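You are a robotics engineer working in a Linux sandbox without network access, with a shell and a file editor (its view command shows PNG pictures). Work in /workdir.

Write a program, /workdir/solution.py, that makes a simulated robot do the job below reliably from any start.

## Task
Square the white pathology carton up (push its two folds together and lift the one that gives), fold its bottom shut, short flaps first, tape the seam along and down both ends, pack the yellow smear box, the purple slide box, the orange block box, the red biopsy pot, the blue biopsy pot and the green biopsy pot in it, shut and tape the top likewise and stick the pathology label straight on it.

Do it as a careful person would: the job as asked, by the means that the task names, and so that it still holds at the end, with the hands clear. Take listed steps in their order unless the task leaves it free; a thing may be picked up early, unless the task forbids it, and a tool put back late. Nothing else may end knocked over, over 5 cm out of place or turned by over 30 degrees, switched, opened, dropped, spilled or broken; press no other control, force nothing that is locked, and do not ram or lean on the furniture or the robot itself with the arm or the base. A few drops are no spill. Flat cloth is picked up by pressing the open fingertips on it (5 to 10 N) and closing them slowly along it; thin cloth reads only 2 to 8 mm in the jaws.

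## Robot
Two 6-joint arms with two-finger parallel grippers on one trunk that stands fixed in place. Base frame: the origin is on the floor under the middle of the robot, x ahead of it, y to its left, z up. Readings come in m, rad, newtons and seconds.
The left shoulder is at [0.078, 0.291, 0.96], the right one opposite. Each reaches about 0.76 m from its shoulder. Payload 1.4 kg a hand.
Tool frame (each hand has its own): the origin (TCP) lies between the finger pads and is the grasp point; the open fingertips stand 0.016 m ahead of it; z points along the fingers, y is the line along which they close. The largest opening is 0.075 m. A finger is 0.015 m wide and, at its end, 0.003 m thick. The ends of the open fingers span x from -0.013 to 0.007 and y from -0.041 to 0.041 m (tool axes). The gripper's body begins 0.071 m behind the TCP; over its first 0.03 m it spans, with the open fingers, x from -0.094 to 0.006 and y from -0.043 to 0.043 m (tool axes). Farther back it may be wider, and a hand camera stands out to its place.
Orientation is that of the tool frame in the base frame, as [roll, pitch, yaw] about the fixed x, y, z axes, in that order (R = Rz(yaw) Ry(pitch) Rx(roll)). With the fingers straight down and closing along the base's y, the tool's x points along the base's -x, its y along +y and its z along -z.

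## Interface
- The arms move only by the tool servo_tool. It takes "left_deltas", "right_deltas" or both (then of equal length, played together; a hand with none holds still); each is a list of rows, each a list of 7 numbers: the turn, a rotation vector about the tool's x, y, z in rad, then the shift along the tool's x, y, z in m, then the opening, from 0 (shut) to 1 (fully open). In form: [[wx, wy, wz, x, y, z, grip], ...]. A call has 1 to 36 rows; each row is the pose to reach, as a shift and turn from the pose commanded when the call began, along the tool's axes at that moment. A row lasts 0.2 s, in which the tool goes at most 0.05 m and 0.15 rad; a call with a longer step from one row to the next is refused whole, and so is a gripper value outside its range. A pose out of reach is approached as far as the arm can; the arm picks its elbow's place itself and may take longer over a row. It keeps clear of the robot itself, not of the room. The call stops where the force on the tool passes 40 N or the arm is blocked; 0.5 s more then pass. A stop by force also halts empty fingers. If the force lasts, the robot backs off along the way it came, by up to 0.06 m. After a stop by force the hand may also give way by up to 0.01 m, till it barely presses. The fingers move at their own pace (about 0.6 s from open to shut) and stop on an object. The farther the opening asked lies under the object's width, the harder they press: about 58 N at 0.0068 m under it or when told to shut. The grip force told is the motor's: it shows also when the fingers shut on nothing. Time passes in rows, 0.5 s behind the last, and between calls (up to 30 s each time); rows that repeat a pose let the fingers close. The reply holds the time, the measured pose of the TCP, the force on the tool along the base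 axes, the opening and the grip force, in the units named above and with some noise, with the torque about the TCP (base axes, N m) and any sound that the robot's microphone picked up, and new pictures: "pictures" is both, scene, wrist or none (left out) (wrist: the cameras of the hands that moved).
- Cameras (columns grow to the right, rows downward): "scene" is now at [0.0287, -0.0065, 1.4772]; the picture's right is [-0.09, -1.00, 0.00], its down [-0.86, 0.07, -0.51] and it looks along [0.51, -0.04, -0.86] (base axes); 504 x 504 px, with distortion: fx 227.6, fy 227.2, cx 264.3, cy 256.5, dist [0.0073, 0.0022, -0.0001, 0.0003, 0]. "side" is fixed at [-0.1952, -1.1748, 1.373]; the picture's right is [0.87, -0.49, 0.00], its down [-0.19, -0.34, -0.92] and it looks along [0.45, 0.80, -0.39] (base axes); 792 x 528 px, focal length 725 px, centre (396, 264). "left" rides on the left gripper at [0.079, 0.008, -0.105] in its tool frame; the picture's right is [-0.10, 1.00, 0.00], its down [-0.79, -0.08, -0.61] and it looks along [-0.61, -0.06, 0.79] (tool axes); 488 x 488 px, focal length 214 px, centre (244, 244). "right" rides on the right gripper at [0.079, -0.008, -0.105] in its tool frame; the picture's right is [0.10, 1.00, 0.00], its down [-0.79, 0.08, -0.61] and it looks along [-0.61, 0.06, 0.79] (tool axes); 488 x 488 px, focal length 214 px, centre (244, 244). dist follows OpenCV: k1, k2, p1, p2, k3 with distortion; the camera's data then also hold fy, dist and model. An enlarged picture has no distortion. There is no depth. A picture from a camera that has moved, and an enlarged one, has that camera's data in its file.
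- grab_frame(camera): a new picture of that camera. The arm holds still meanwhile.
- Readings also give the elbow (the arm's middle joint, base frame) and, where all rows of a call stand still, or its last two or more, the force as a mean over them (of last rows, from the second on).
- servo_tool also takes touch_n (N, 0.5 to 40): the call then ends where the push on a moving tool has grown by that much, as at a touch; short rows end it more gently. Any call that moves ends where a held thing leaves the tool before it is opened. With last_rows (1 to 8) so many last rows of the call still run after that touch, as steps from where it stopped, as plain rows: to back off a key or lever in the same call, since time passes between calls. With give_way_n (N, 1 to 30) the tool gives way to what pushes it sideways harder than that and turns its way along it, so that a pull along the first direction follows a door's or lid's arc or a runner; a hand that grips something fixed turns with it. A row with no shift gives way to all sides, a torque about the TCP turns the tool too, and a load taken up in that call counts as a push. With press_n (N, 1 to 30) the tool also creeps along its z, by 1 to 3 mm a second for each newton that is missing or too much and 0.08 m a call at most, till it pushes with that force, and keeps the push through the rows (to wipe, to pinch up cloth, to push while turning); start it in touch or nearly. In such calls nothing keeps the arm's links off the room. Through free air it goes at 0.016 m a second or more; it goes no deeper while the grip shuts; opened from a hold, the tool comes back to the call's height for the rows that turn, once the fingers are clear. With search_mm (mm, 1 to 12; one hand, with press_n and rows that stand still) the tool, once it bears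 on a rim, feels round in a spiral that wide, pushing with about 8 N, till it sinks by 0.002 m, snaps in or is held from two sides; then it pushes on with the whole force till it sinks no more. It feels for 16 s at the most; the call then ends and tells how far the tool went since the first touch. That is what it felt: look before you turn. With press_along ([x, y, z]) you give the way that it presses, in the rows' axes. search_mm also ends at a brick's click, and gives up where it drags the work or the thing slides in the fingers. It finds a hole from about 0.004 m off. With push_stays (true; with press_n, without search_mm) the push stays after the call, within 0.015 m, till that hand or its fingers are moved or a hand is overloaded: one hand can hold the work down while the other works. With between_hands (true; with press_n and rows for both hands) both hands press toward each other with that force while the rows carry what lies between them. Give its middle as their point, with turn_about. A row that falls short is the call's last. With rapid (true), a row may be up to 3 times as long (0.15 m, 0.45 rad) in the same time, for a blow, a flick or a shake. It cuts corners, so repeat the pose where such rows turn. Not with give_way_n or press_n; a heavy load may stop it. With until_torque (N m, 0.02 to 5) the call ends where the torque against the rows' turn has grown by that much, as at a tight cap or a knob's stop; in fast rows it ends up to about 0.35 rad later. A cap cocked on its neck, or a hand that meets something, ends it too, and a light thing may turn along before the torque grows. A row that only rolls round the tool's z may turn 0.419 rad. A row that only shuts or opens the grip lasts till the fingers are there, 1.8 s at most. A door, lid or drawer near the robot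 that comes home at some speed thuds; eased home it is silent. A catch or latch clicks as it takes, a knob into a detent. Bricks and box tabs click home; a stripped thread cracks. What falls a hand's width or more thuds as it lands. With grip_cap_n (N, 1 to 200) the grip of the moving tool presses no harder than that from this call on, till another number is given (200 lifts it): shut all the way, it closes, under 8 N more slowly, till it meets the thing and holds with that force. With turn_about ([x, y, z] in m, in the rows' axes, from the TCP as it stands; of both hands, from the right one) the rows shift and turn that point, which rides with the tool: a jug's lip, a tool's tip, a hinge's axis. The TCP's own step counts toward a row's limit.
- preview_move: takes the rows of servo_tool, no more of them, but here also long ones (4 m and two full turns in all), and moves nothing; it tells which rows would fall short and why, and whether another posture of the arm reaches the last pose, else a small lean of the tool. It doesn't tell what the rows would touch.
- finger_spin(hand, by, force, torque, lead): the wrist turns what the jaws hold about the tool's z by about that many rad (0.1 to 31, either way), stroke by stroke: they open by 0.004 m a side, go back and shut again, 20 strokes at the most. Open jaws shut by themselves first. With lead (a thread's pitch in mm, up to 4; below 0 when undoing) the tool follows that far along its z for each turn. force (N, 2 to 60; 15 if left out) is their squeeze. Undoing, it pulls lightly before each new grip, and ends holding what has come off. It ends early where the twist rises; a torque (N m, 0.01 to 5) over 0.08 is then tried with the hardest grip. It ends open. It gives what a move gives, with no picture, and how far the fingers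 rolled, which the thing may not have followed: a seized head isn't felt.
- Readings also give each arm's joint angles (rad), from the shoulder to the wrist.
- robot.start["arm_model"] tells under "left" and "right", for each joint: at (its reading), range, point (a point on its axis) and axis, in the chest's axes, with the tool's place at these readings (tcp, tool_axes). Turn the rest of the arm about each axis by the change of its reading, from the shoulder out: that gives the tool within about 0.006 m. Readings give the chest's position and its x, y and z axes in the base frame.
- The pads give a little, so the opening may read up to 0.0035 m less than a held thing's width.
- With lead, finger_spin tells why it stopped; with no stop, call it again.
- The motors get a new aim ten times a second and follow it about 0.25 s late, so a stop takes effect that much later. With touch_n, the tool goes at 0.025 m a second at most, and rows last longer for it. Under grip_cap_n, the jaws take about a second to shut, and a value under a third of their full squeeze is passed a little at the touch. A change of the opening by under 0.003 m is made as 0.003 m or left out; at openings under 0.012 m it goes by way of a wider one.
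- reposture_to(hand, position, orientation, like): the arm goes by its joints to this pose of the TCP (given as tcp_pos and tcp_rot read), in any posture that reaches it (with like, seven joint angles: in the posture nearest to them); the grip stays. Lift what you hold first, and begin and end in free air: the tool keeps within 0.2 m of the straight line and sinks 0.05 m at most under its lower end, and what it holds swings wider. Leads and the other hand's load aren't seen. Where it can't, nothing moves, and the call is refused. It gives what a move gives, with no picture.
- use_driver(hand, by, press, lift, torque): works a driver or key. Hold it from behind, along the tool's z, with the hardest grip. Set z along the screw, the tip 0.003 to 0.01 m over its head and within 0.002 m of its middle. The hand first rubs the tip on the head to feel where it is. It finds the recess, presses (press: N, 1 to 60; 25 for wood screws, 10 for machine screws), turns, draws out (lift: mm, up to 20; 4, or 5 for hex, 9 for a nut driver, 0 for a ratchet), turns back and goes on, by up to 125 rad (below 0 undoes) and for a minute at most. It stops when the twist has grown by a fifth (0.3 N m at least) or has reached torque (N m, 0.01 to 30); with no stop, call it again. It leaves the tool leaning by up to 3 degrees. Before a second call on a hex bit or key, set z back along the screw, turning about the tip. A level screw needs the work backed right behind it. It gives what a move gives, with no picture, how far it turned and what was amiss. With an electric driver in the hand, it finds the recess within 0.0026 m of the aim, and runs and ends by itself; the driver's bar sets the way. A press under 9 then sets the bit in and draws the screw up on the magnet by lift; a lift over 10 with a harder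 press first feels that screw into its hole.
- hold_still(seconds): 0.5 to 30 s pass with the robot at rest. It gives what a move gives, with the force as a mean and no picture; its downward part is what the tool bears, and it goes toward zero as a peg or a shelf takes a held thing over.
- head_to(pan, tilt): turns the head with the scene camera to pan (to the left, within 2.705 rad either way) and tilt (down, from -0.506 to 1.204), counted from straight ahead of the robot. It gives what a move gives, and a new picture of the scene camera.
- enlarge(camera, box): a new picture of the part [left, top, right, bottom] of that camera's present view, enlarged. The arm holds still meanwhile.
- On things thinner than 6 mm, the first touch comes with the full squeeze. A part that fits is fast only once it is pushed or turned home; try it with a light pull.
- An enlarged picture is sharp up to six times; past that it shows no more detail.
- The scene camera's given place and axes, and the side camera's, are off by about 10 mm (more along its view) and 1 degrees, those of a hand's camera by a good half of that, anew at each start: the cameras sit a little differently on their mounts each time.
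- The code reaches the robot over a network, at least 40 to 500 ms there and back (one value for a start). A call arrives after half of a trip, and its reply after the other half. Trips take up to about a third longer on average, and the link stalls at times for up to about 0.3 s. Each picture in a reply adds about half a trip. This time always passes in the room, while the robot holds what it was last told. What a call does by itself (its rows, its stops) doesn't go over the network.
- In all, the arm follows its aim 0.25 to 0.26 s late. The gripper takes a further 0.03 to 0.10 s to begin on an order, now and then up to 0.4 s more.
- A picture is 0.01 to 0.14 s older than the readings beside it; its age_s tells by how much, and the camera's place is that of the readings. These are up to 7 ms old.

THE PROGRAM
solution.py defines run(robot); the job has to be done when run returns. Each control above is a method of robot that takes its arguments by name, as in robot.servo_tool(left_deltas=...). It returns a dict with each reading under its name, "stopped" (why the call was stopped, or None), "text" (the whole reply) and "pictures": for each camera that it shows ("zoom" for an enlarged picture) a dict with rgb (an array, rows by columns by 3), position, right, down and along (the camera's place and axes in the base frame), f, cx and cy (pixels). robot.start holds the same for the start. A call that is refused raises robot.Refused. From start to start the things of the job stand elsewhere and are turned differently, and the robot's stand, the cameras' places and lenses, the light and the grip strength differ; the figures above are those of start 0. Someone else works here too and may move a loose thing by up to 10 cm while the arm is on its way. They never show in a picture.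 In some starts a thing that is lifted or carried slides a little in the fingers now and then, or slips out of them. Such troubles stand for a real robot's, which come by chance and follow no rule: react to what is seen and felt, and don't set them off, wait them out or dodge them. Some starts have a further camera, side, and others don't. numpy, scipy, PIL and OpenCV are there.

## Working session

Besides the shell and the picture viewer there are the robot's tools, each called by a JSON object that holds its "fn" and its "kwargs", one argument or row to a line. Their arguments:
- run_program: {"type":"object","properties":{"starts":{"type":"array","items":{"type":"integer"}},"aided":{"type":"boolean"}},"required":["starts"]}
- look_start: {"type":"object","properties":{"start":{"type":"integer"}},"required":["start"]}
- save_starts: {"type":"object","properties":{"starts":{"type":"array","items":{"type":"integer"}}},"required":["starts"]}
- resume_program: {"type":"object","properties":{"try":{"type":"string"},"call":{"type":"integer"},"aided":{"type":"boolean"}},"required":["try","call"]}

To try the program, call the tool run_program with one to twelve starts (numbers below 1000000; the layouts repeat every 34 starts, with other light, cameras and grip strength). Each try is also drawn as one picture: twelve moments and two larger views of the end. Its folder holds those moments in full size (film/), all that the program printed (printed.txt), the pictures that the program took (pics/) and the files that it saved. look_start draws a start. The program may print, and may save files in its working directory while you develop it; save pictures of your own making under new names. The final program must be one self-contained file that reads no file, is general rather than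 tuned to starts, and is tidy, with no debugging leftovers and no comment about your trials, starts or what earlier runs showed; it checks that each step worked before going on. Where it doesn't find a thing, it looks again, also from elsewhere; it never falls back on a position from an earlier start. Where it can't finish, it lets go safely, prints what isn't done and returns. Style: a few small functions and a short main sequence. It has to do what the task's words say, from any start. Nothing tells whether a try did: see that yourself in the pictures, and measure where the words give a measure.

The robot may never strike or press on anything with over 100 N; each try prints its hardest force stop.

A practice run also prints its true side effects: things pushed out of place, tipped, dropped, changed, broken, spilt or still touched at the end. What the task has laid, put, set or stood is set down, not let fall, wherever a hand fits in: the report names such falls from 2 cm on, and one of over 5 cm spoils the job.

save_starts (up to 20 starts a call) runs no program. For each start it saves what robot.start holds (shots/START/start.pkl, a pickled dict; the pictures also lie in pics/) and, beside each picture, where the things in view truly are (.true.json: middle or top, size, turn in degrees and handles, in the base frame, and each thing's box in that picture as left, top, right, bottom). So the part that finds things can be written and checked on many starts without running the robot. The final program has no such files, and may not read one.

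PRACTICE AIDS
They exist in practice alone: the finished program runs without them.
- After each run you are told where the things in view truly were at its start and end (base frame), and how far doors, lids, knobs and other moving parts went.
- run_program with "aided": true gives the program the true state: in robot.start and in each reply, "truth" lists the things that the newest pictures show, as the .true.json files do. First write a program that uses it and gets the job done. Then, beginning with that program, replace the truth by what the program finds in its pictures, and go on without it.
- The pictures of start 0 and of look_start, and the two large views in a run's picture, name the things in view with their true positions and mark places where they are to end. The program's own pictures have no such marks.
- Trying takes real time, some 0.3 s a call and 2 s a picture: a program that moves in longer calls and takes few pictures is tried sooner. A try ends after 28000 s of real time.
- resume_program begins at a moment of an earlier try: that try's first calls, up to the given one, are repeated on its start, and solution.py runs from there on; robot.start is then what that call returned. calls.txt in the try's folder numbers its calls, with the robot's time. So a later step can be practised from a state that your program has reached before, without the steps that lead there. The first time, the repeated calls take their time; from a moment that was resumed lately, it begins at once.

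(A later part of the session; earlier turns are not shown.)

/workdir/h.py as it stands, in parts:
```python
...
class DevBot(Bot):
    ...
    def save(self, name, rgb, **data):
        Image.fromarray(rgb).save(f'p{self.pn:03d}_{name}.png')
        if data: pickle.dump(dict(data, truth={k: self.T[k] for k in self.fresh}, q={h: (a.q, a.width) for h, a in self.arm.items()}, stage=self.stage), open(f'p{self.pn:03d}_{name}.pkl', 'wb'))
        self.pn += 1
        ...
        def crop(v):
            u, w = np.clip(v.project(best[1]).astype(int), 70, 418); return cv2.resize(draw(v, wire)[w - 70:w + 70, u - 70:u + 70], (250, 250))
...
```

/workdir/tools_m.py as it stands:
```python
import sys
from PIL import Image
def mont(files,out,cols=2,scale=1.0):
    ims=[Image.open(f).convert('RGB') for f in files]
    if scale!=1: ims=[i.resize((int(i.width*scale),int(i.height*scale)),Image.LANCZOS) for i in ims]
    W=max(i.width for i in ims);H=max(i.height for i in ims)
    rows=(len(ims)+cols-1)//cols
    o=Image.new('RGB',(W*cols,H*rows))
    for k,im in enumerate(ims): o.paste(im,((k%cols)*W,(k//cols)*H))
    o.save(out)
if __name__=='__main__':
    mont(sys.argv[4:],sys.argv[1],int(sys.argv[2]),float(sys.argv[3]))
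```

View /tmp/L.png

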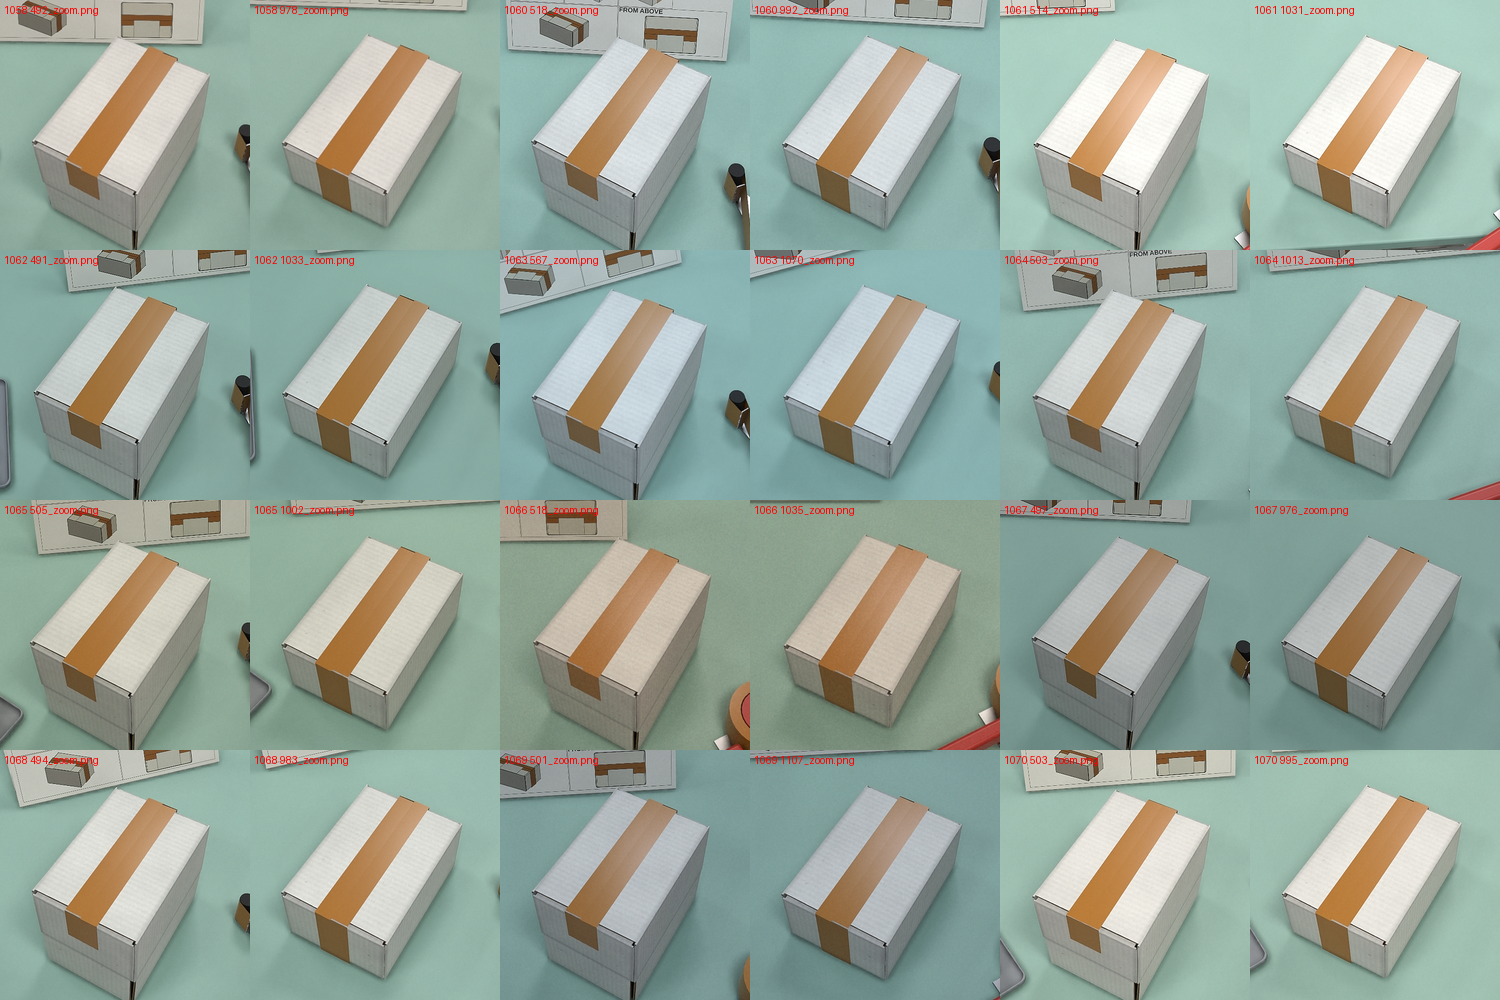

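View /tmp/m.png

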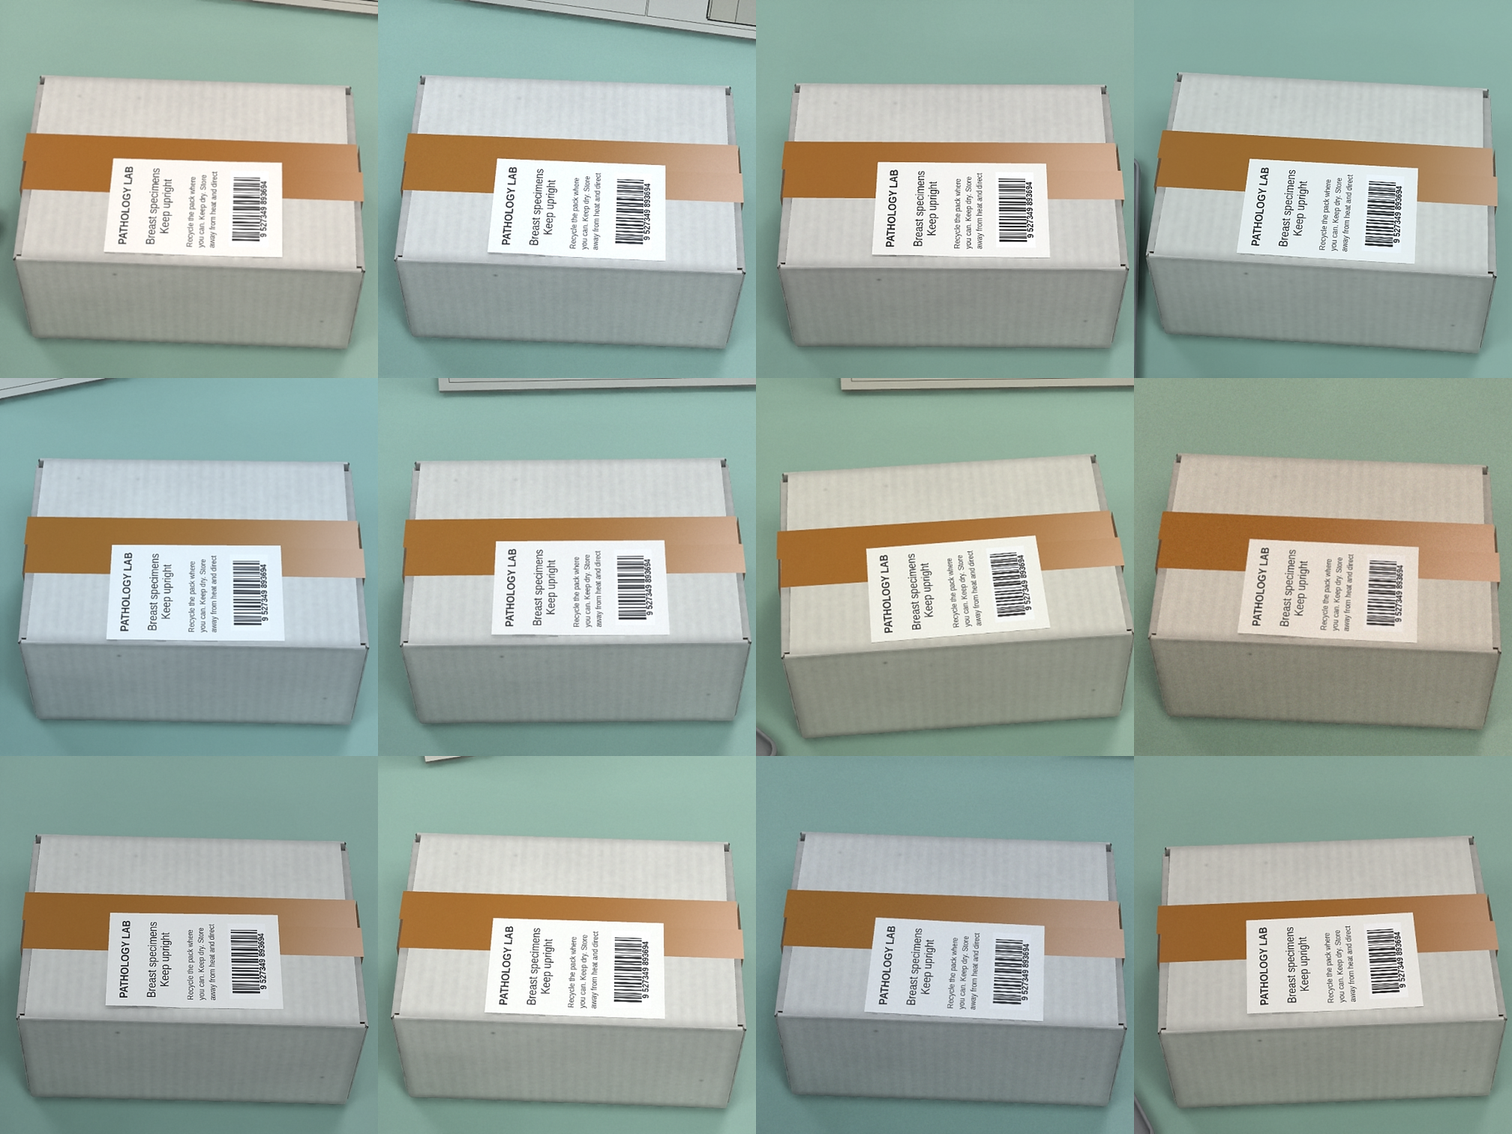

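View /tmp/R.png

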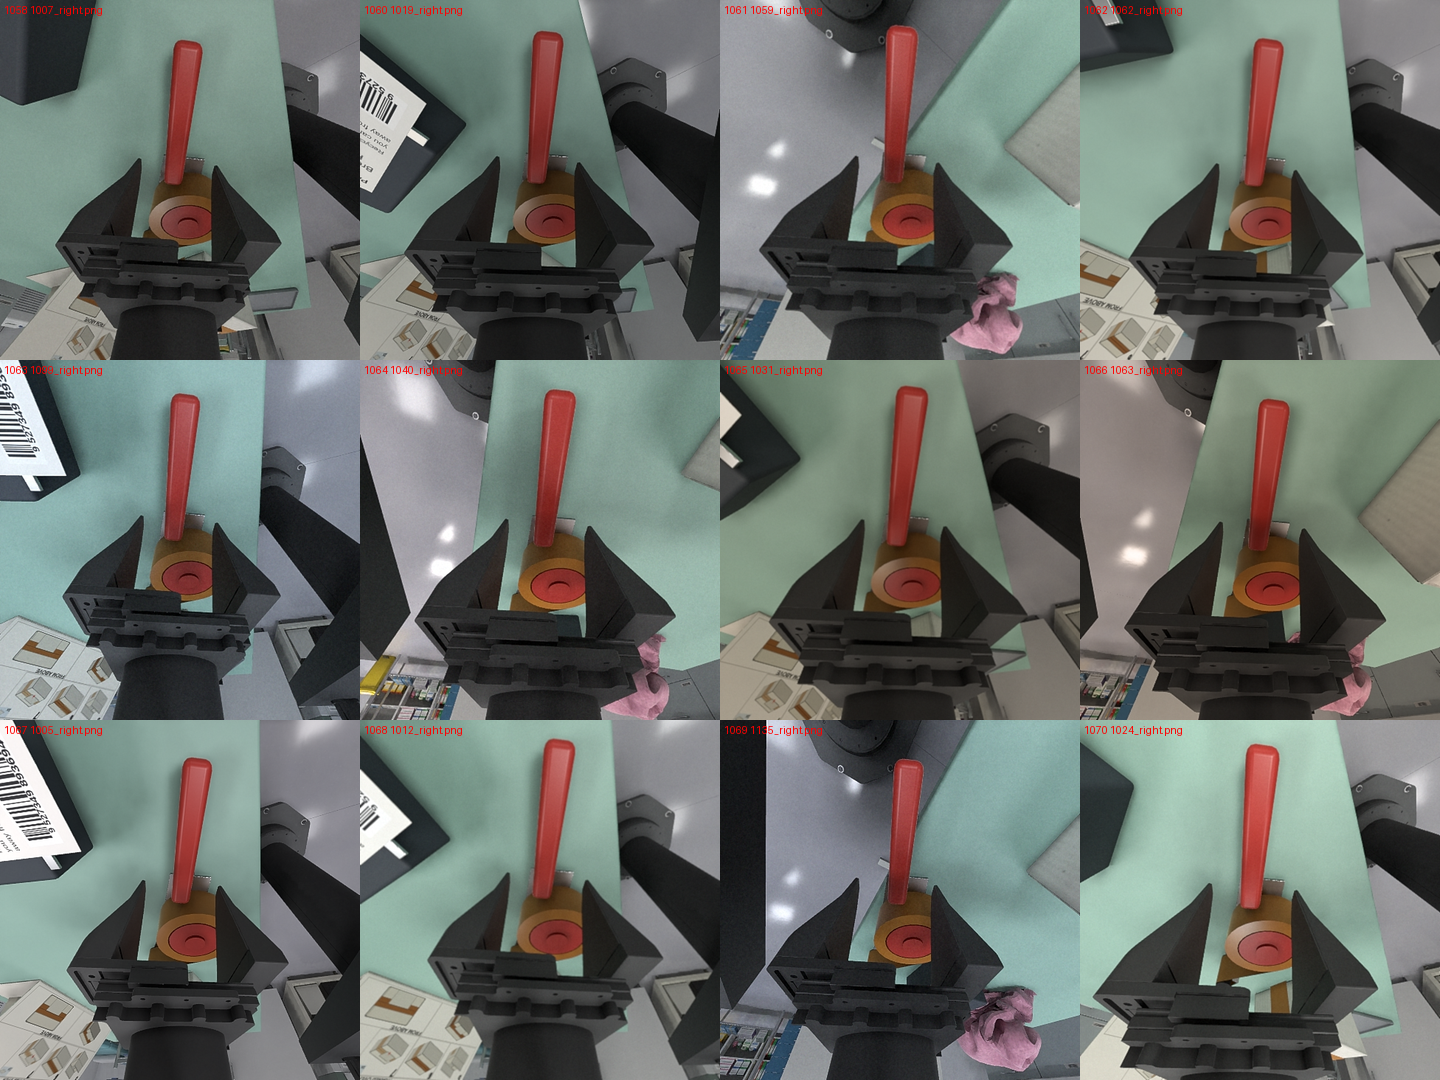

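```bash
cd /workdir && ls runs/134_start1063/film/; grep -n "def square_up" -B62 -A62 src/c_job.py; grep -n -i "force\|stop" runs/134_start1063/calls.txt | head; sed -n 165,200p runs/134_start1063/calls.txt | cut -c1-200
```

```text
00_0s.png
01_766s.png
02_1060s.png
03_1258s.png
04_1361s.png
05_1487s.png
06_1512s.png
07_1639s.png
08_1708s.png
09_1804s.png
10_1813s.png
11_1847s.png
74-        bot.both([pressing(flat, beyond, 0.009), pressing(flat, beyond)], speed=0.08)
75-        scene.expect_box(Pose(goal.top, flat.angle + np.clip(goal.angle - flat.angle, -45, 45), TABLE))
76-
77-
78-def swung(flat, a):
79-    """How far the right fold has moved when the carton is a degrees open."""
80-    return 0.15 * ((1 - cosd(a)) * flat.V + sind(a) * Z)
81-
82-
83-def diagonal(a):
84-    return np.hypot(0.22 + 0.15 * cosd(a), 0.15 * sind(a))
85-
86-
87-def touch_folds(bot, scene, height):
88-    """Set the left fingertips on the table against one fold, and a right fingertip against the other, so high over the table."""
89-    left, right = bot.arm['left'], bot.arm['right']
90-
91-    def at_folds(flat, z=0.05):
92-        frames = {tilt: turn(np.radians(tilt) * flat.U) @ lean(flat.U, flat.V, 20) for tilt in (-38, -32, -26, 16)}
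93-        tilt = max((-38, -32, -26), key=lambda tilt: bot.leeway('left', [(flat.at(0, 0.197, 0.003), frames[tilt])], 0, ['carton']) - tilt / 2500)
94-        return {'left': (flat.at(0, 0.197, z + 0.003), frames[tilt], 0), 'right': (flat.at(0, -0.198, z) + swung(flat, scene.gape), frames[16], 1)}
95-
96-    left.tip, right.tip = np.array([0.002, -0.003, 0.016]), np.array([0.002, -0.0375, 0.016])
97-    flat = approach(bot, scene.find_flat, at_folds)
98-    bot.both([at_folds(flat, 0.02)])
99-    bot.settle()
100-    bot.move({h: [pose, (None, None, None, -3 * Z)] for h, pose in at_folds(flat, 0).items()}, speed=0.03)
101-    pl, pr = np.r_[left.goal[:2], left.at[2]], np.r_[right.goal[:2], right.at[2] + height]
102-    for inward in (0.001, 0.005, 0.01, 0.015, 0.021):
103-        bot.go('right', pr + inward * flat.V, push=NO_PUSH, speed=0.02)
104-        for _ in range(2):
105-            if abs(right.at[2] - pr[2]) > 0.001:
106-                bot.settle('right', within=0, tries=1)
107-    bot.go('left', pl - 0.004 * flat.V, speed=0.015)
108-    bot.move({'left': [(None, None, None, -4 * flat.V - 2 * Z)], 'right': [(None, None, None, 4 * flat.V)]}, speed=0.03)
109-    dev('say', 'touch', np.linalg.norm(right.at - left.at), right.at[2] - pr[2], left.at[2], pr[2], np.degrees(np.arcsin(left.R[:, 2] @ flat.V)), flat.values, scene.gape)
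110-    return flat
111-
112-
113-def lift_fold(bot, flat, gape, most):
114-    """Push the two folds together and lift the right one, with less force as the carton gives. Tells where that fold lay."""
115-    left, right = bot.arm['left'], bot.arm['right']
116-    start, excess = right.at - swung(flat, gape), np.linalg.norm(right.at - left.at) - diagonal(gape)
117-    most = min(most, 0.15 / right.softness(flat.V))
118-    steps = [(gape + min(0.7 * force, 11), force) for force in np.linspace(8, most, 6)] + [(a, most) for a in (16, 22, 29, 37, 46, 55) if a > gape + 12]
119-
120-    def gives(a, force):
121-        p = start + swung(flat, a) - 0.012 * Z * np.clip(a / 45 - 0.2, 0, 1)
122-        push = force * unit(np.r_[right.at[:2], p[2]] - left.at)
123-        bot.move({'left': [(None, None, None, push * [1, 1, 0] - 3 * Z)], 'right': [(p, None, None, -push)]}, speed=0.04)
124-        slip = diagonal(a) + excess - np.linalg.norm(right.at - left.at) - 0.0007 * (force - 4)
125-        dev('gape', a, force, slip, right.at - start)
126-        return -0.02 < slip < 0.018
127-
128-    if abs(excess) < 0.016 and all(gives(a, min(force, 5.6 / sind(a))) for a, force in steps):
129-        return start
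130-    bot.move({'left': [(None, None, None, -2 * flat.V - 2 * Z)], 'right': [(None, None, None, 2 * flat.V)]})
131-    bot.move({'left': [(left.at, None, None, NO_PUSH)], 'right': [(start + swung(flat, gape + 4), None, None, flat.V)]}, speed=0.06)
132-    bot.move({'left': [(left.goal + 0.01 * flat.V,)], 'right': [(right.goal - 0.02 * flat.V, None, None, NO_PUSH)]}, speed=0.06)
133-    raise Trouble('the carton does not open')
134-
135-
136:def square_up(bot, scene):
137-    """Open the carton and fold it past square, as it springs back."""
138-    def fold(a, along, down):
139-        return start + swung(flat, a) - 0.012 * Z, None, None, along * flat.V - down * Z
140-
141-    slide_flat(bot, scene)
142-    height, force = ((0.0075, 22), (0.006, 26), (0.009, 26))[bot.tries % 3]
143-    flat = touch_folds(bot, scene, height)
144-    scene.pried = True
145-    start = lift_fold(bot, flat, scene.gape, force)
146-    angles = [a for a in range(60, 96, 5) if a > scene.gape + 10]
147-    bot.move({'left': [(None, None, None, -2 * flat.V - 3 * Z)], 'right': [fold(a, max(2, 10 - a / 10), (a - 47) / 6) for a in angles]}, speed=0.06)
148-    bot.go('right', *fold(98, 0.5, 10))
149-    dev('square')
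150-    bot.move({'left': [(None, None, None, NO_PUSH), (bot.arm['left'].goal + 0.03 * flat.V + 0.04 * Z,)]})
151-    scene.expect_box(flat.moved(0, 0.075).raised(LYING))
152-    try:
153-        bot.park('left')
154-        bot.move({'right': [fold(a, 0, 10) for a in range(100, 121, 5)]}, speed=0.06)
155-        bot.move({'right': [fold(a, 0, 8) for a in range(125, 141, 5)]}, speed=0.06, rest=30)
156-        dev('overfolded')
157-        bot.move({'right': [fold(a, 0, 2) for a in range(140, 84, -5)]}, speed=0.08)
158-        bot.move({'right': [(fold(a, 0, 0)[0] + way, None, None, NO_PUSH) for a, way in ((85, 0.005 * Z), (75, 0.012 * Z), (85, 0.05 * (Z - flat.V)))]}, speed=0.05)
159-        bot.park()
160-        dev('left')
161-        scene.find_box()
162-        if abs(scene.skew) > 12:
163-            raise Trouble('the carton springs back')
164-    except Trouble:
165-        scene.gape = 70
166-        scene.expect_box(flat)
167-        raise
168-
169-
170-def overturn(bot, scene, move, goal):
171-    """Make a move that is to leave the carton at the goal with its open end showing, and see which way up it is then."""
172-    before = scene.box, scene.flaps
173-    try:
174-        move()
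175-        scene.expect_box(goal)
176-        bot.park()
177-    except Trouble as trouble:
178-        dev('retry', trouble)
179-        with contextlib.suppress(Trouble):
180-            withdraw(bot)
181-    if not scene.shows_box(goal, np.zeros(4)):
182-        scene.shows_box(*before)
183-        raise Trouble('the carton has not turned over')
184-
185-
186-def stand_up(bot, scene, rim):
187-    """Pinch the upper flap at the lying carton's near end, and stand the carton with that end up."""
188-    box = scene.spot(FOLDING.raised(rim), np.vstack([STANDING, grid([-0.135], [-0.04, 0.04], [0])]), 15)
189-
190-    def way(tube, side, pitch, skew, steep):
191-        def across(U, pitch):
192-            return frame(sind(pitch) * U - cosd(pitch) * Z, side * np.cross(Z, U))
193-
194-        def tilted(share, up):
195-            tall, a = rim - TABLE + 0.068, share * (32 + 8 * steep if rim == UPTURNED else 20)
196-            p = box.at(0.153 * cosd(a) - tall * sind(a) - 0.0765, 0, TABLE - rim + tall * cosd(a) + 0.153 * sind(a) + up)
197-            return p, across(box.U, np.interp(share, [0, 1], [40, 38] if steep else [25, 30]))
198-
165 192.3 s servo_tool
166 193.7 s servo_tool
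167 194.8 s head_to
168 194.9 s enlarge
169 196.4 s servo_tool
170 197.6 s servo_tool
171 198.5 s servo_tool
172 199.5 s servo_tool
173 200.5 s servo_tool
174 201.5 s servo_tool
175 202.6 s servo_tool
176 203.5 s servo_tool
177 205.5 s servo_tool
178 206.9 s servo_tool
179 207.9 s servo_tool
180 208.9 s servo_tool
181 209.8 s servo_tool
182 211.0 s servo_tool
183 212.2 s servo_tool
184 213.4 s servo_tool
185 214.6 s servo_tool
186 215.9 s servo_tool
187 217.3 s servo_tool
188 218.5 s servo_tool
189 219.7 s servo_tool
190 220.8 s servo_tool
191 222.0 s servo_tool
192 223.5 s servo_tool
193 224.6 s servo_tool
194 225.4 s servo_tool
195 226.4 s servo_tool
196 227.4 s servo_tool
197 228.4 s servo_tool
198 229.6 s servo_tool
199 230.4 s servo_tool
200 231.5 s servo_tool
```

View /workdir/runs/134_start1063/film.png

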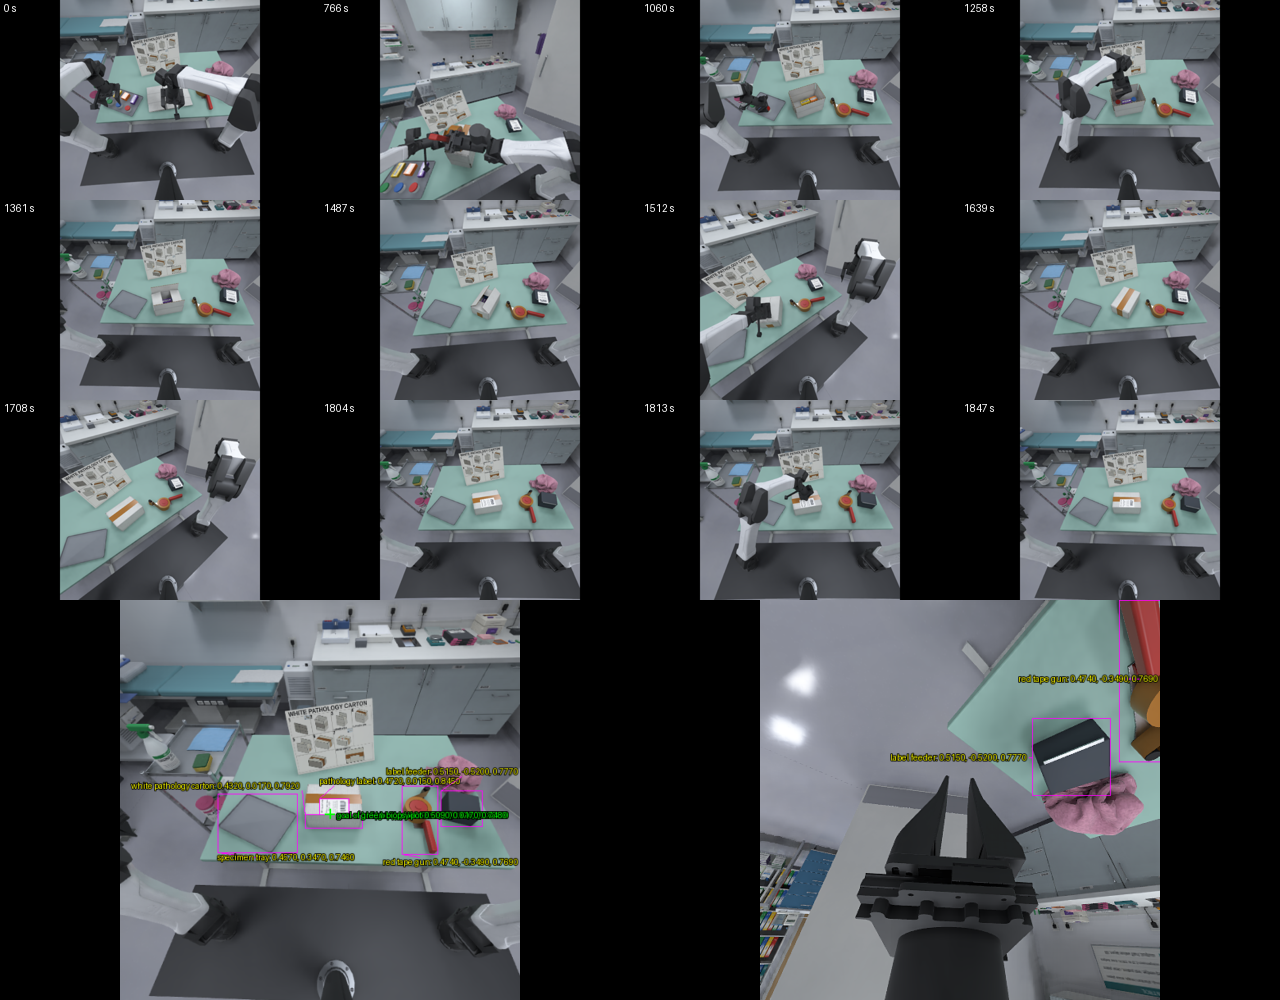

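```bash
cd /workdir && grep -n "^def tape" -A50 src/d_tape.py; grep -n "def shows_tape\|def tape_" -A14 src/b_scene.py; for d in runs/134_start*; do echo $d $(ls $d/pics | grep -c side); done; python - <<'E'
from PIL import Image
import glob
ds=sorted(glob.glob('/workdir/runs/134_start*'))
o=Image.new('RGB',(1500,4*312))
for k,d in enumerate(ds):
    im=Image.open(d+'/film.png').convert('RGB').crop((640,600,1280,1000)).resize((500,312))
    o.paste(im,(k%3*500,k//3*312))
o.save('/tmp/m.png')
E
```

```text
122:def tape_up(bot, box, gun):
123-    """Roll the tape up the right end, and bring the roller round the edge without pressing on it."""
124-    arm, V = bot.arm['right'], box.V
125-    R = gun(next((tilt for tilt in (-25, -22) if arm.reaches((box.at(0, -0.15, -0.047), gun(tilt)), (box.at(0, -0.135, 0.02), gun(tilt)))), -19))
126-    bot.go('right', box.at(0, -0.15, -0.047), R, speed=0.1)
127-    bot.settle('right', tries=3)
128-    bot.go('right', box.at(0, -0.128, -0.05), speed=0.04)
129-    roll_along(bot, [(box.at(0, -0.125, z), R) for z in (-0.05, -0.04, -0.03, -0.02, -0.01)], V, 7)
130-    p = arm.goal
131-    bot.move({'right': [(p + 0.01 * Z, None, None, 4 * V), (p + 0.02 * Z, None, None, V), (p + 0.034 * Z + 0.004 * V, None, None, NO_PUSH)]}, speed=0.03)
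132-    bot.settle('right', within=0.006)
133-    bot.go('right', p + 0.034 * Z + 0.024 * V, speed=0.03)
134-    bot.settle('right', within=0.006)
135-
136-
137-def hold_down(bot, box, u, v, skew, pitch, tilt):
138-    """Move the left fingers to another place on the carton's top, and hold it down there."""
139-    askew = box.moved(0, 0, 0, skew)
140-    bot.move({'left': [(None, None, None, NO_PUSH), (bot.arm['left'].goal + 0.025 * Z,),
141-                       (box.at(u, v, 0.03), lean(-askew.V, askew.U, pitch, tilt), 0), (box.at(u, v, 0.015),)]}, speed=0.08)
142-    bot.settle('left')
143-    bot.move({'left': [(box.at(u, v, 0.003),), (None, None, None, -18 * Z)]}, speed=0.04)
144-
145-
146:def tape_along(bot, box, gun):
147-    """Roll the tape along the seam. The left fingers make room, and then hold near the seam again, lest the carton turn round them."""
148-    roll_along(bot, [(box.at(0, -0.098, 0.014), gun(-25))], -Z, 3)
149-    roll_along(bot, [(box.at(0, v, 0.014), gun(-25)) for v in (-0.096, -0.08, -0.06, -0.04, -0.02)], -Z, 8)
150-    hold_down(bot, box, 0.063, 0.065, -18, 56, -45)
151-    dev('beside')
152-    roll_along(bot, [(box.at(0, v, 0.014), gun(tilt)) for v, tilt in ((0, -20), (0.02, -10), (0.04, 0), (0.06, 15), (0.08, 28), (0.098, 38))], -Z, 8)
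153-    hold_down(bot, box, 0.023, 0.028, -35, 62, -35)
154-    dev('behind')
155-
156-
157:def tape_down(bot, box, gun):
158-    """Bring the roller round the far edge, roll the tape down the left end, and tilt the gun until its blade cuts."""
159-    arm, V = bot.arm['right'], box.V
160-    p = arm.goal
161-    steep = max(tilt for tilt in (46, 50, 54, 58) if tilt == 46 or arm.reaches((box.at(0, 0.11, -0.065), gun(tilt)), (box.at(0, 0.13, -0.02), gun(tilt))))
162-    dev('say', 'steep', steep)
163-    bot.move({'right': [(p + 0.008 * V, None, None, -3 * Z), (p + 0.02 * V, None, None, NO_PUSH)]}, speed=0.03)
164-    for beyond in (0.035, 0.047, 0.059):
165-        bot.go('right', p + beyond * V - 0.006 * Z, gun(46), push=NO_PUSH, speed=0.03)
166-        bot.track([{'right': (p + beyond * V - 0.03 * Z, gun(steep), None, NO_PUSH)}], speed=0.03, within=0.003, most=3)
167-        dev('roll', arm.at - arm.goal)
168-        if arm.at[2] < p[2] - 0.02:
169-            break
170-    down = (arm.goal - box.top)[2]
171-    bot.go('left', push=4 * V - 18 * Z)
172-    for force in (2, 6):
173-        roll_along(bot, [(box.at(0, 0.125, down), gun(steep))], -V, force)
174-    roll_along(bot, [(box.at(0, 0.125, down - z), gun(steep)) for z in (0.005, 0.012, 0.02, 0.03, 0.04)], -V, 6, -1.5 * Z)
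175-    dev('rolled')
176-    for tilt in (48, 40, 32, 24):
177-        bot.go('right', R=gun(tilt), push=-4 * V, spin=0.3)
178-        dev('cut', tilt)
179-        if bot.heard('snap'):
180-            break
181-    bot.move({'right': [(None, None, None, NO_PUSH), (arm.goal + 0.02 * V, gun(42)), (arm.goal + 0.02 * V + 0.1 * Z, gun(20))]}, speed=0.08)
182-
183-
184:def tape(bot, scene):
185-    """Hold the long flaps shut, and run one strip up the right end, along the seam and down the left end."""
186-    def gun(tilt):
187-        aside = np.interp(tilt, [38, 55], [0, 1]) * np.interp(box.top[2], [UPRIGHT, UPTURNED], [6, -1])
188-        return turn(np.radians(aside) * box.V) @ np.column_stack([-Z, -box.V, -box.U]) @ yawed(tilt) @ lie.T
189-
190-    left, right = bot.arm['left'], bot.arm['right']
191-    shift_box(bot, scene, TAPING, 0.035)
192-    bot.park('right')
193-    box = hold_shut(bot, scene)
194-    fetch_gun(bot, scene)
195-    right.tip, lie = GRIPPED @ (ROLLER - [TAPING_HOLD[0], 0, 0]), GRIPPED
196-    bot.travel('right', box.at(-0.1, -0.17, -0.01), gun(-25), speed=0.18)
197-    middle, lie = scene.sight_gun(*TAPING_HOLD)
198-    right.tip, lie = middle + lie @ ROLLER, GRIPPED @ turn(turn_of(GRIPPED @ lie) / 2)
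199-    dev('roller')
200-    tape_up(bot, box, gun)
201-    tape_along(bot, box, gun)
202-    scene.taped = True
203-    tape_down(bot, box, gun)
204-    dev('taped')
205-    bot.move({'left': [(None, None, None, NO_PUSH), (left.goal + 0.03 * Z,), (left.goal + 0.04 * Z + 0.07 * box.U,)]})
206-    bot.park('left')
207-    lay_gun(bot, scene, scene.rest)
208-    bot.park()
209-    if not scene.shows_tape():
210-        raise Trouble('the seam is not taped')
416:    def shows_tape(self):
417-        """Whether tape lies along the seam and down the end that faces the camera."""
418-        box = self.find_box()
419-        view, across = self.look(box.top, 0.4), [-0.012, 0, 0.012]
420-        parts = grid(across, np.linspace(-0.1, 0.1, 21), [0.003]), grid(across, [0.112], np.linspace(-0.025, -0.006, 8))
421-        shares = [self.coloured(view, box.spread(points), TAPE_HUE) for points in parts]
422-        dev('tape', view, shares)
423-        self.taped = shares[0] > 0.3
424-        return shares[0] > 0.75 and shares[1] > 0.5
425-
426-    def shows_packed_end(self, end):
427-        """Whether more red and orange shows inside the open carton at this end than at the other."""
428-        box = self.find_box()
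429-        view, walls = self.look(box.top, 0.4), self.box_wire(box.values)[1]
430-        halves = [box.spread(grid(np.linspace(-0.066, 0.066, 23), s * np.linspace(0.05, 0.1, 9), [-0.06])) for s in (end, -end)]
runs/134_start1058 2
runs/134_start1060 2
runs/134_start1061 2
runs/134_start1062 2
runs/134_start1063 2
runs/134_start1064 2
runs/134_start1065 2
runs/134_start1066 2
runs/134_start1067 2
runs/134_start1068 2
runs/134_start1069 2
runs/134_start1070 2
```

View /tmp/m.png

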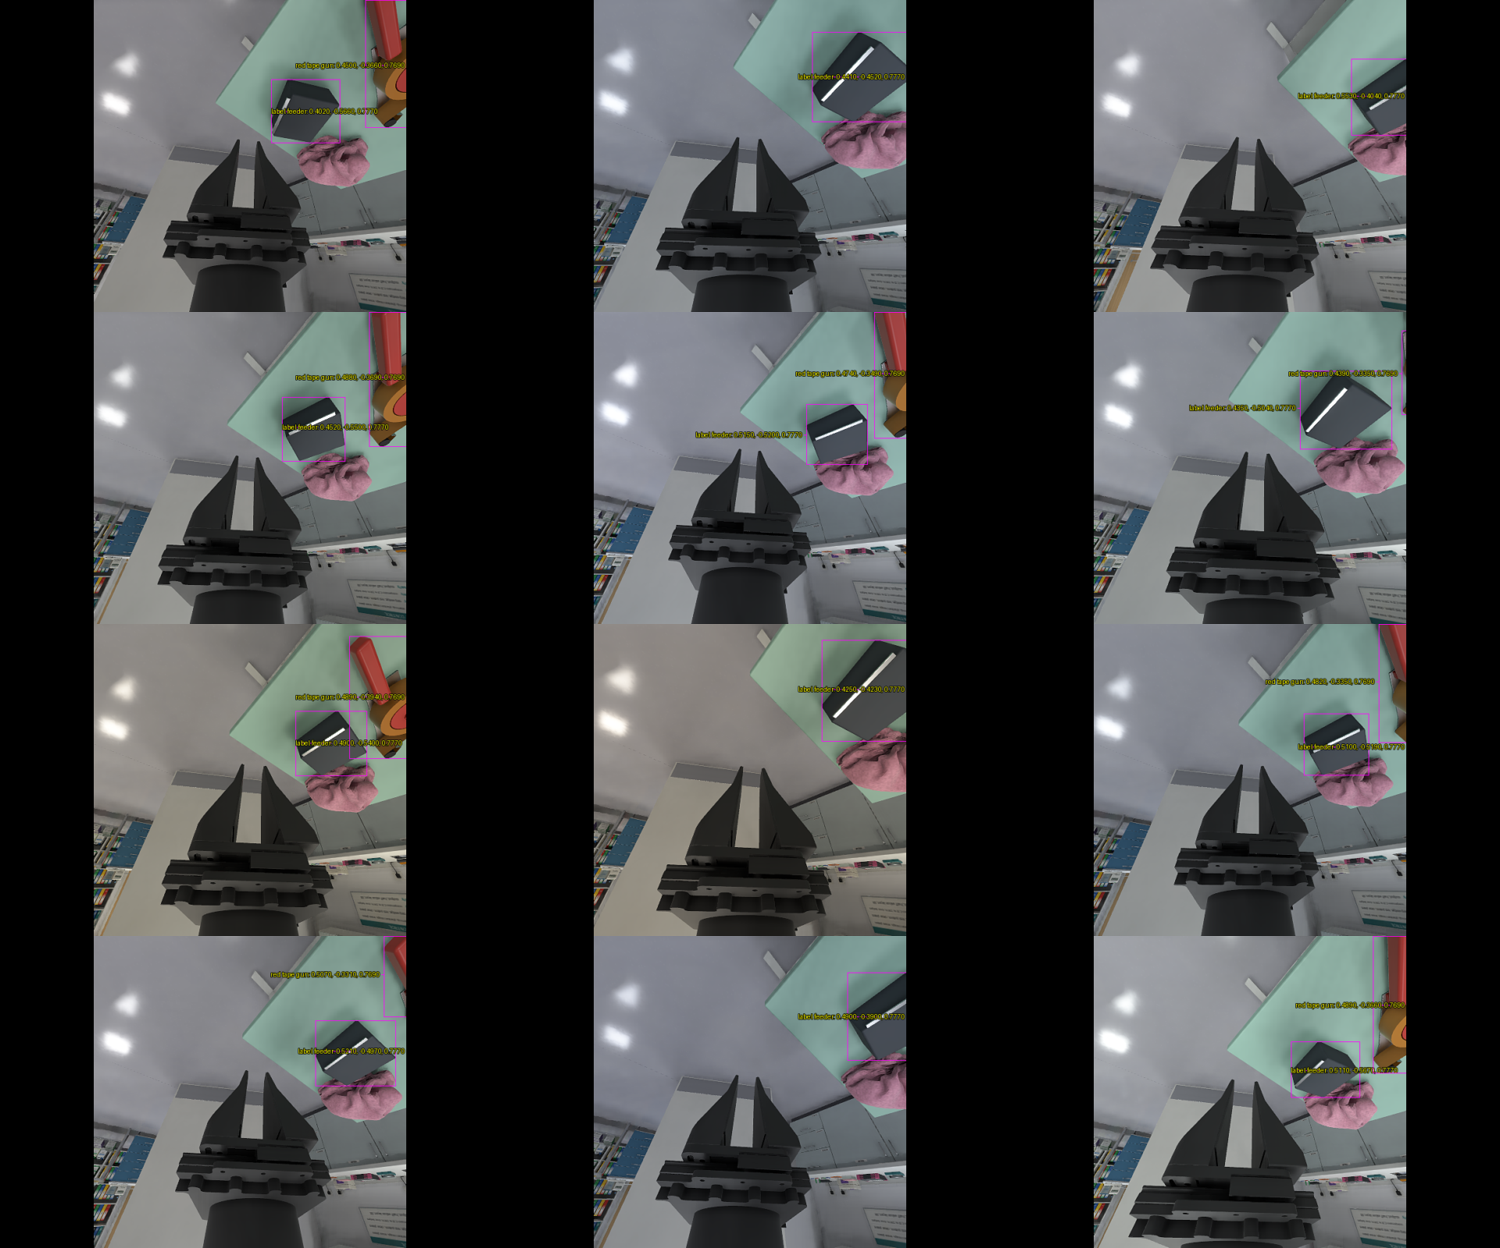

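```bash
cd /workdir && cmp solution.py safe_134.py && cat > solution.py <<'E'
import numpy as np
def run(robot):
    p = robot.grab_frame(camera='side')['pictures']['side']
    d = np.array([0.51, -0.03, 0.8]) - p['position']
    x, y = (p[c] + p['f'] * (d @ p[a]) / (d @ p['along']) for c, a in (('cx', 'right'), ('cy', 'down')))
    robot.enlarge(camera='side', box=[int(x - 90), int(y - 60), int(x + 90), int(y + 60)])
E
tail -n2 runs/134_start10{63,69,70}/calls.txt
```

```text
==> runs/134_start1063/calls.txt <==
1174 1846.5 s head_to
1175 1846.6 s enlarge

==> runs/134_start1069/calls.txt <==
1187 1914.4 s head_to
1188 1914.6 s enlarge

==> runs/134_start1070/calls.txt <==
1081 1711.3 s head_to
1082 1711.3 s enlarge
```

{"fn": "resume_program", "kwargs": {
  "try": "runs/134_start1070",
  "call": 1082
}}

```text
start 1070: the program ran to its end; ended at 1712 s after 2 calls; force stops 0; side effects: none; picture: runs/135_start1070/film.png
truly, at the start (base frame, m): white pathology carton middle [0.476, -0.02, 0.742], turned -103.0 degrees; yellow smear box middle [0.379, 0.267, 0.755], turned -56.0 degrees; white pathology carton inside top [0.432, -0.01, 0.818], turned -103.0 degrees; purple slide box middle [0.522, 0.358, 0.759], turned -55.0 degrees; orange block box middle [0.45, 0.312, 0.761], turned -62.0 degrees; red biopsy pot middle [0.573, 0.278, 0.765], turned -58.0 degrees; blue biopsy pot middle [0.501, 0.232, 0.765], turned -58.0 degrees; green biopsy pot middle [0.43, 0.186, 0.765], turned -58.0 degrees; pathology label middle [0.486, -0.575, 0.815], turned -73.0 degrees; white pathology carton back bottom flap middle [0.355, -0.146, 0.751], turned to 0.0 degrees (shut 90.0, open 0.0); white pathology carton right bottom flap middle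 [0.351, -0.181, 0.744], turned to -0.0 degrees (shut 90.0, open 0.0); white pathology carton front bottom flap middle [0.389, 0.0, 0.742], turned to 0.0 degrees (shut 90.0, open 0.0); white pathology carton left bottom flap middle [0.401, 0.034, 0.748], turned to 0.0 degrees (shut 90.0, open 0.0); white pathology carton back wall middle [0.442, -0.166, 0.751], turned to 178.0 degrees (shut 90.0, open 0.0); white pathology carton right wall middle [0.434, -0.2, 0.744], turned to 2.0 degrees (shut 90.0, open 0.0); white pathology carton left wall middle [0.483, 0.015, 0.748], turned to 2.0 degrees (shut 90.0, open 0.0)
truly, at the end (base frame, m): white pathology carton middle [0.436, 0.007, 0.792], turned 93.0 degrees; yellow smear box middle [0.48, 0.005, 0.756], turned 92.0 degrees; orange block box middle [0.478, 0.086, 0.764], turned 94.0 degrees; red biopsy pot middle [0.547, 0.082, 0.768], turned 96.0 degrees; blue biopsy pot middle [0.548, -0.045, 0.768], turned -52.0 degrees; green biopsy pot middle [0.477, -0.057, 0.768], turned -48.0 degrees; pathology label middle [0.484, 0.008, 0.846], turned 4.0 degrees; label feeder middle [0.511, -0.567, 0.777], turned -73.0 degrees; red tape gun middle [0.489, -0.366, 0.769], turned -10.0 degrees; specimen tray middle [0.468, 0.283, 0.746], turned -60.0 degrees
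truly, parts that move: white pathology carton back bottom flap turns from 90 (shut) to 0 (open) degrees: 0 at the start, -18.8 to 90.3 on the way, 90 at the end; white pathology carton right bottom flap turns from 90 (shut) to 0 (open) degrees: -0 at the start, -0 to 144.9 on the way, 89.7 at the end; white pathology carton front bottom flap turns from 90 (shut) to 0 (open) degrees: 0 at the start, -0.1 to 90.3 on the way, 90 at the end; white pathology carton left bottom flap turns from 90 (shut) to 0 (open) degrees: 0 at the start, 0 to 148.3 on the way, 89.7 at the end; white pathology carton back wall turns from 90 (shut) to 0 (open) degrees: 178 at the start, 45 to 178 on the way, 91.2 at the end; white pathology carton right wall turns from 90 (shut) to 0 (open) degrees: 2 at the start, 2 to 135 on the way, 88.8 at the end; white pathology carton left wall turns from 90 (shut) to 0 (open) degrees: 2 at the start, 2 to 135 on the way, 88.8 at the end; white pathology carton left top flap turns from 90 (shut) to 0 (open) degrees: 0 at the start, -1.1 to 130 on the way, 89.9 at the end
```

{"fn": "resume_program", "kwargs": {
  "try": "runs/134_start1069",
  "call": 1188
}}

```text
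start 1069: the program ran to its end; ended at 1915 s after 2 calls; force stops 0; side effects: none; picture: runs/136_start1069/film.png
truly, at the start (base frame, m): yellow smear box middle [0.387, 0.427, 0.755], turned -59.0 degrees; white pathology carton inside top [0.415, 0.12, 0.818], turned -90.0 degrees; purple slide box middle [0.536, 0.509, 0.759], turned -58.0 degrees; orange block box middle [0.462, 0.468, 0.761], turned -65.0 degrees; red biopsy pot middle [0.582, 0.426, 0.765], turned -61.0 degrees; blue biopsy pot middle [0.507, 0.385, 0.765], turned -61.0 degrees; green biopsy pot middle [0.433, 0.344, 0.765], turned -61.0 degrees; pathology label middle [0.464, -0.39, 0.815], turned -90.0 degrees; white pathology carton back bottom flap middle [0.371, -0.03, 0.751], turned to 0.0 degrees (shut 90.0, open 0.0); white pathology carton front bottom flap middle [0.371, 0.12, 0.742], turned to 0.0 degrees (shut 90.0, open 0.0); white pathology carton right bottom flap middle [0.375, -0.065, 0.744], turned to -0.0 degrees (shut 90.0, open 0.0); white pathology carton left bottom flap middle [0.375, 0.155, 0.748], turned to 0.0 degrees (shut 90.0, open 0.0); white pathology carton back wall middle [0.46, -0.03, 0.751], turned to 178.0 degrees (shut 90.0, open 0.0); white pathology carton right wall middle [0.46, -0.065, 0.744], turned to 2.0 degrees (shut 90.0, open 0.0); white pathology carton left wall middle [0.46, 0.155, 0.748], turned to 2.0 degrees (shut 90.0, open 0.0); white pathology carton back top flap middle [0.549, -0.03, 0.751], turned to 0.0 degrees (shut 90.0, open 0.0)
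truly, at the end (base frame, m): white pathology carton middle [0.437, 0.018, 0.792], turned 90.0 degrees; yellow smear box middle [0.478, 0.016, 0.758], turned 91.0 degrees; white pathology carton inside top [0.514, 0.018, 0.748], turned 90.0 degrees; purple slide box middle [0.553, 0.019, 0.762], turned -90.0 degrees; orange block box middle [0.478, 0.095, 0.764], turned 92.0 degrees; red biopsy pot middle [0.545, 0.083, 0.768], turned 90.0 degrees; blue biopsy pot middle [0.548, -0.041, 0.768], turned -82.0 degrees; green biopsy pot middle [0.484, -0.049, 0.768], turned -71.0 degrees; pathology label middle [0.477, 0.016, 0.845], turned -1.0 degrees; specimen tray middle [0.481, 0.433, 0.746], turned -61.0 degrees; label feeder middle [0.49, -0.39, 0.777], turned -90.0 degrees
truly, parts that move: white pathology carton back bottom flap turns from 90 (shut) to 0 (open) degrees: 0 at the start, -12.5 to 90.3 on the way, 90 at the end; white pathology carton front bottom flap turns from 90 (shut) to 0 (open) degrees: 0 at the start, 0 to 90.3 on the way, 90 at the end; white pathology carton right bottom flap turns from 90 (shut) to 0 (open) degrees: -0 at the start, -0 to 144.4 on the way, 89.7 at the end; white pathology carton left bottom flap turns from 90 (shut) to 0 (open) degrees: 0 at the start, 0 to 148.4 on the way, 89.7 at the end; white pathology carton back wall turns from 90 (shut) to 0 (open) degrees: 178 at the start, 45 to 178 on the way, 91.1 at the end; white pathology carton right wall turns from 90 (shut) to 0 (open) degrees: 2 at the start, 2 to 135 on the way, 88.9 at the end; white pathology carton left wall turns from 90 (shut) to 0 (open) degrees: 2 at the start, 2 to 135 on the way, 88.9 at the end; white pathology carton back top flap turns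 from 90 (shut) to 0 (open) degrees: 0 at the start, -1 to 90.3 on the way, 90.2 at the end
```

{"fn": "resume_program", "kwargs": {
  "try": "runs/134_start1063",
  "call": 1175
}}

```text
start 1063: the program ran to its end; ended at 1847 s after 2 calls; force stops 1, the hardest at 40 N; side effects: none; picture: runs/137_start1063/film.png
truly, at the start (base frame, m): white pathology carton middle [0.477, 0.031, 0.742], turned -83.0 degrees; yellow smear box middle [0.528, 0.404, 0.755], turned 158.0 degrees; white pathology carton inside top [0.433, 0.026, 0.818], turned -83.0 degrees; purple slide box middle [0.458, 0.249, 0.759], turned 159.0 degrees; orange block box middle [0.493, 0.327, 0.761], turned 152.0 degrees; red biopsy pot middle [0.372, 0.288, 0.765], turned 156.0 degrees; blue biopsy pot middle [0.407, 0.366, 0.765], turned 156.0 degrees; green biopsy pot middle [0.442, 0.443, 0.765], turned 156.0 degrees; pathology label middle [0.49, -0.513, 0.815], turned -106.0 degrees; white pathology carton front bottom flap middle [0.389, 0.021, 0.742], turned to 0.0 degrees (shut 90.0, open 0.0); specimen tray middle [0.457, 0.343, 0.746], turned 156.0 degrees; white pathology carton back bottom flap middle [0.407, -0.128, 0.751], turned to 0.0 degrees (shut 90.0, open 0.0); white pathology carton left bottom flap middle [0.389, 0.056, 0.748], turned to 0.0 degrees (shut 90.0, open 0.0); white pathology carton right bottom flap middle [0.415, -0.162, 0.744], turned to -0.0 degrees (shut 90.0, open 0.0); white pathology carton left wall middle [0.473, 0.066, 0.748], turned to 2.0 degrees (shut 90.0, open 0.0); white pathology carton back wall middle [0.495, -0.118, 0.751], turned to 178.0 degrees (shut 90.0, open 0.0)
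truly, at the end (base frame, m): white pathology carton middle [0.432, 0.017, 0.792], turned 90.0 degrees; yellow smear box middle [0.472, 0.021, 0.756], turned -89.0 degrees; white pathology carton inside top [0.509, 0.017, 0.748], turned 90.0 degrees; purple slide box middle [0.542, 0.014, 0.76], turned -89.0 degrees; orange block box middle [0.479, 0.094, 0.764], turned -89.0 degrees; red biopsy pot middle [0.546, 0.088, 0.768], turned -35.0 degrees; blue biopsy pot middle [0.543, -0.048, 0.768], turned 134.0 degrees; green biopsy pot middle [0.479, -0.051, 0.768], turned 128.0 degrees; pathology label middle [0.472, 0.015, 0.845], turned 1.0 degrees; label feeder middle [0.515, -0.52, 0.777], turned -106.0 degrees; specimen tray middle [0.457, 0.347, 0.746], turned 156.0 degrees; red tape gun middle [0.474, -0.349, 0.769], turned -2.0 degrees
truly, parts that move: white pathology carton front bottom flap turns from 90 (shut) to 0 (open) degrees: 0 at the start, 0 to 90.3 on the way, 90 at the end; white pathology carton back bottom flap turns from 90 (shut) to 0 (open) degrees: 0 at the start, -14.6 to 90.3 on the way, 90 at the end; white pathology carton left bottom flap turns from 90 (shut) to 0 (open) degrees: 0 at the start, 0 to 147.6 on the way, 89.7 at the end; white pathology carton right bottom flap turns from 90 (shut) to 0 (open) degrees: -0 at the start, -0 to 147.5 on the way, 89.7 at the end; white pathology carton left wall turns from 90 (shut) to 0 (open) degrees: 2 at the start, 2 to 95.8 on the way, 88.9 at the end; white pathology carton back wall turns from 90 (shut) to 0 (open) degrees: 178 at the start, 45 to 178 on the way, 91.1 at the end; white pathology carton right wall turns from 90 (shut) to 0 (open) degrees: 2 at the start, 2 to 135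 on the way, 88.9 at the end; white pathology carton left top flap turns from 90 (shut) to 0 (open) degrees: 0 at the start, -1.7 to 130 on the way, 89.9 at the end
```

```bash
cd /workdir && cp safe_134.py solution.py && cmp solution.py cand_134.py && wc -l solution.py && python tools_m.py /tmp/m.png 3 0.62 runs/13{5,6,7}_start*/pics/*_zoom.png
```

```text
2319 solution.py
```

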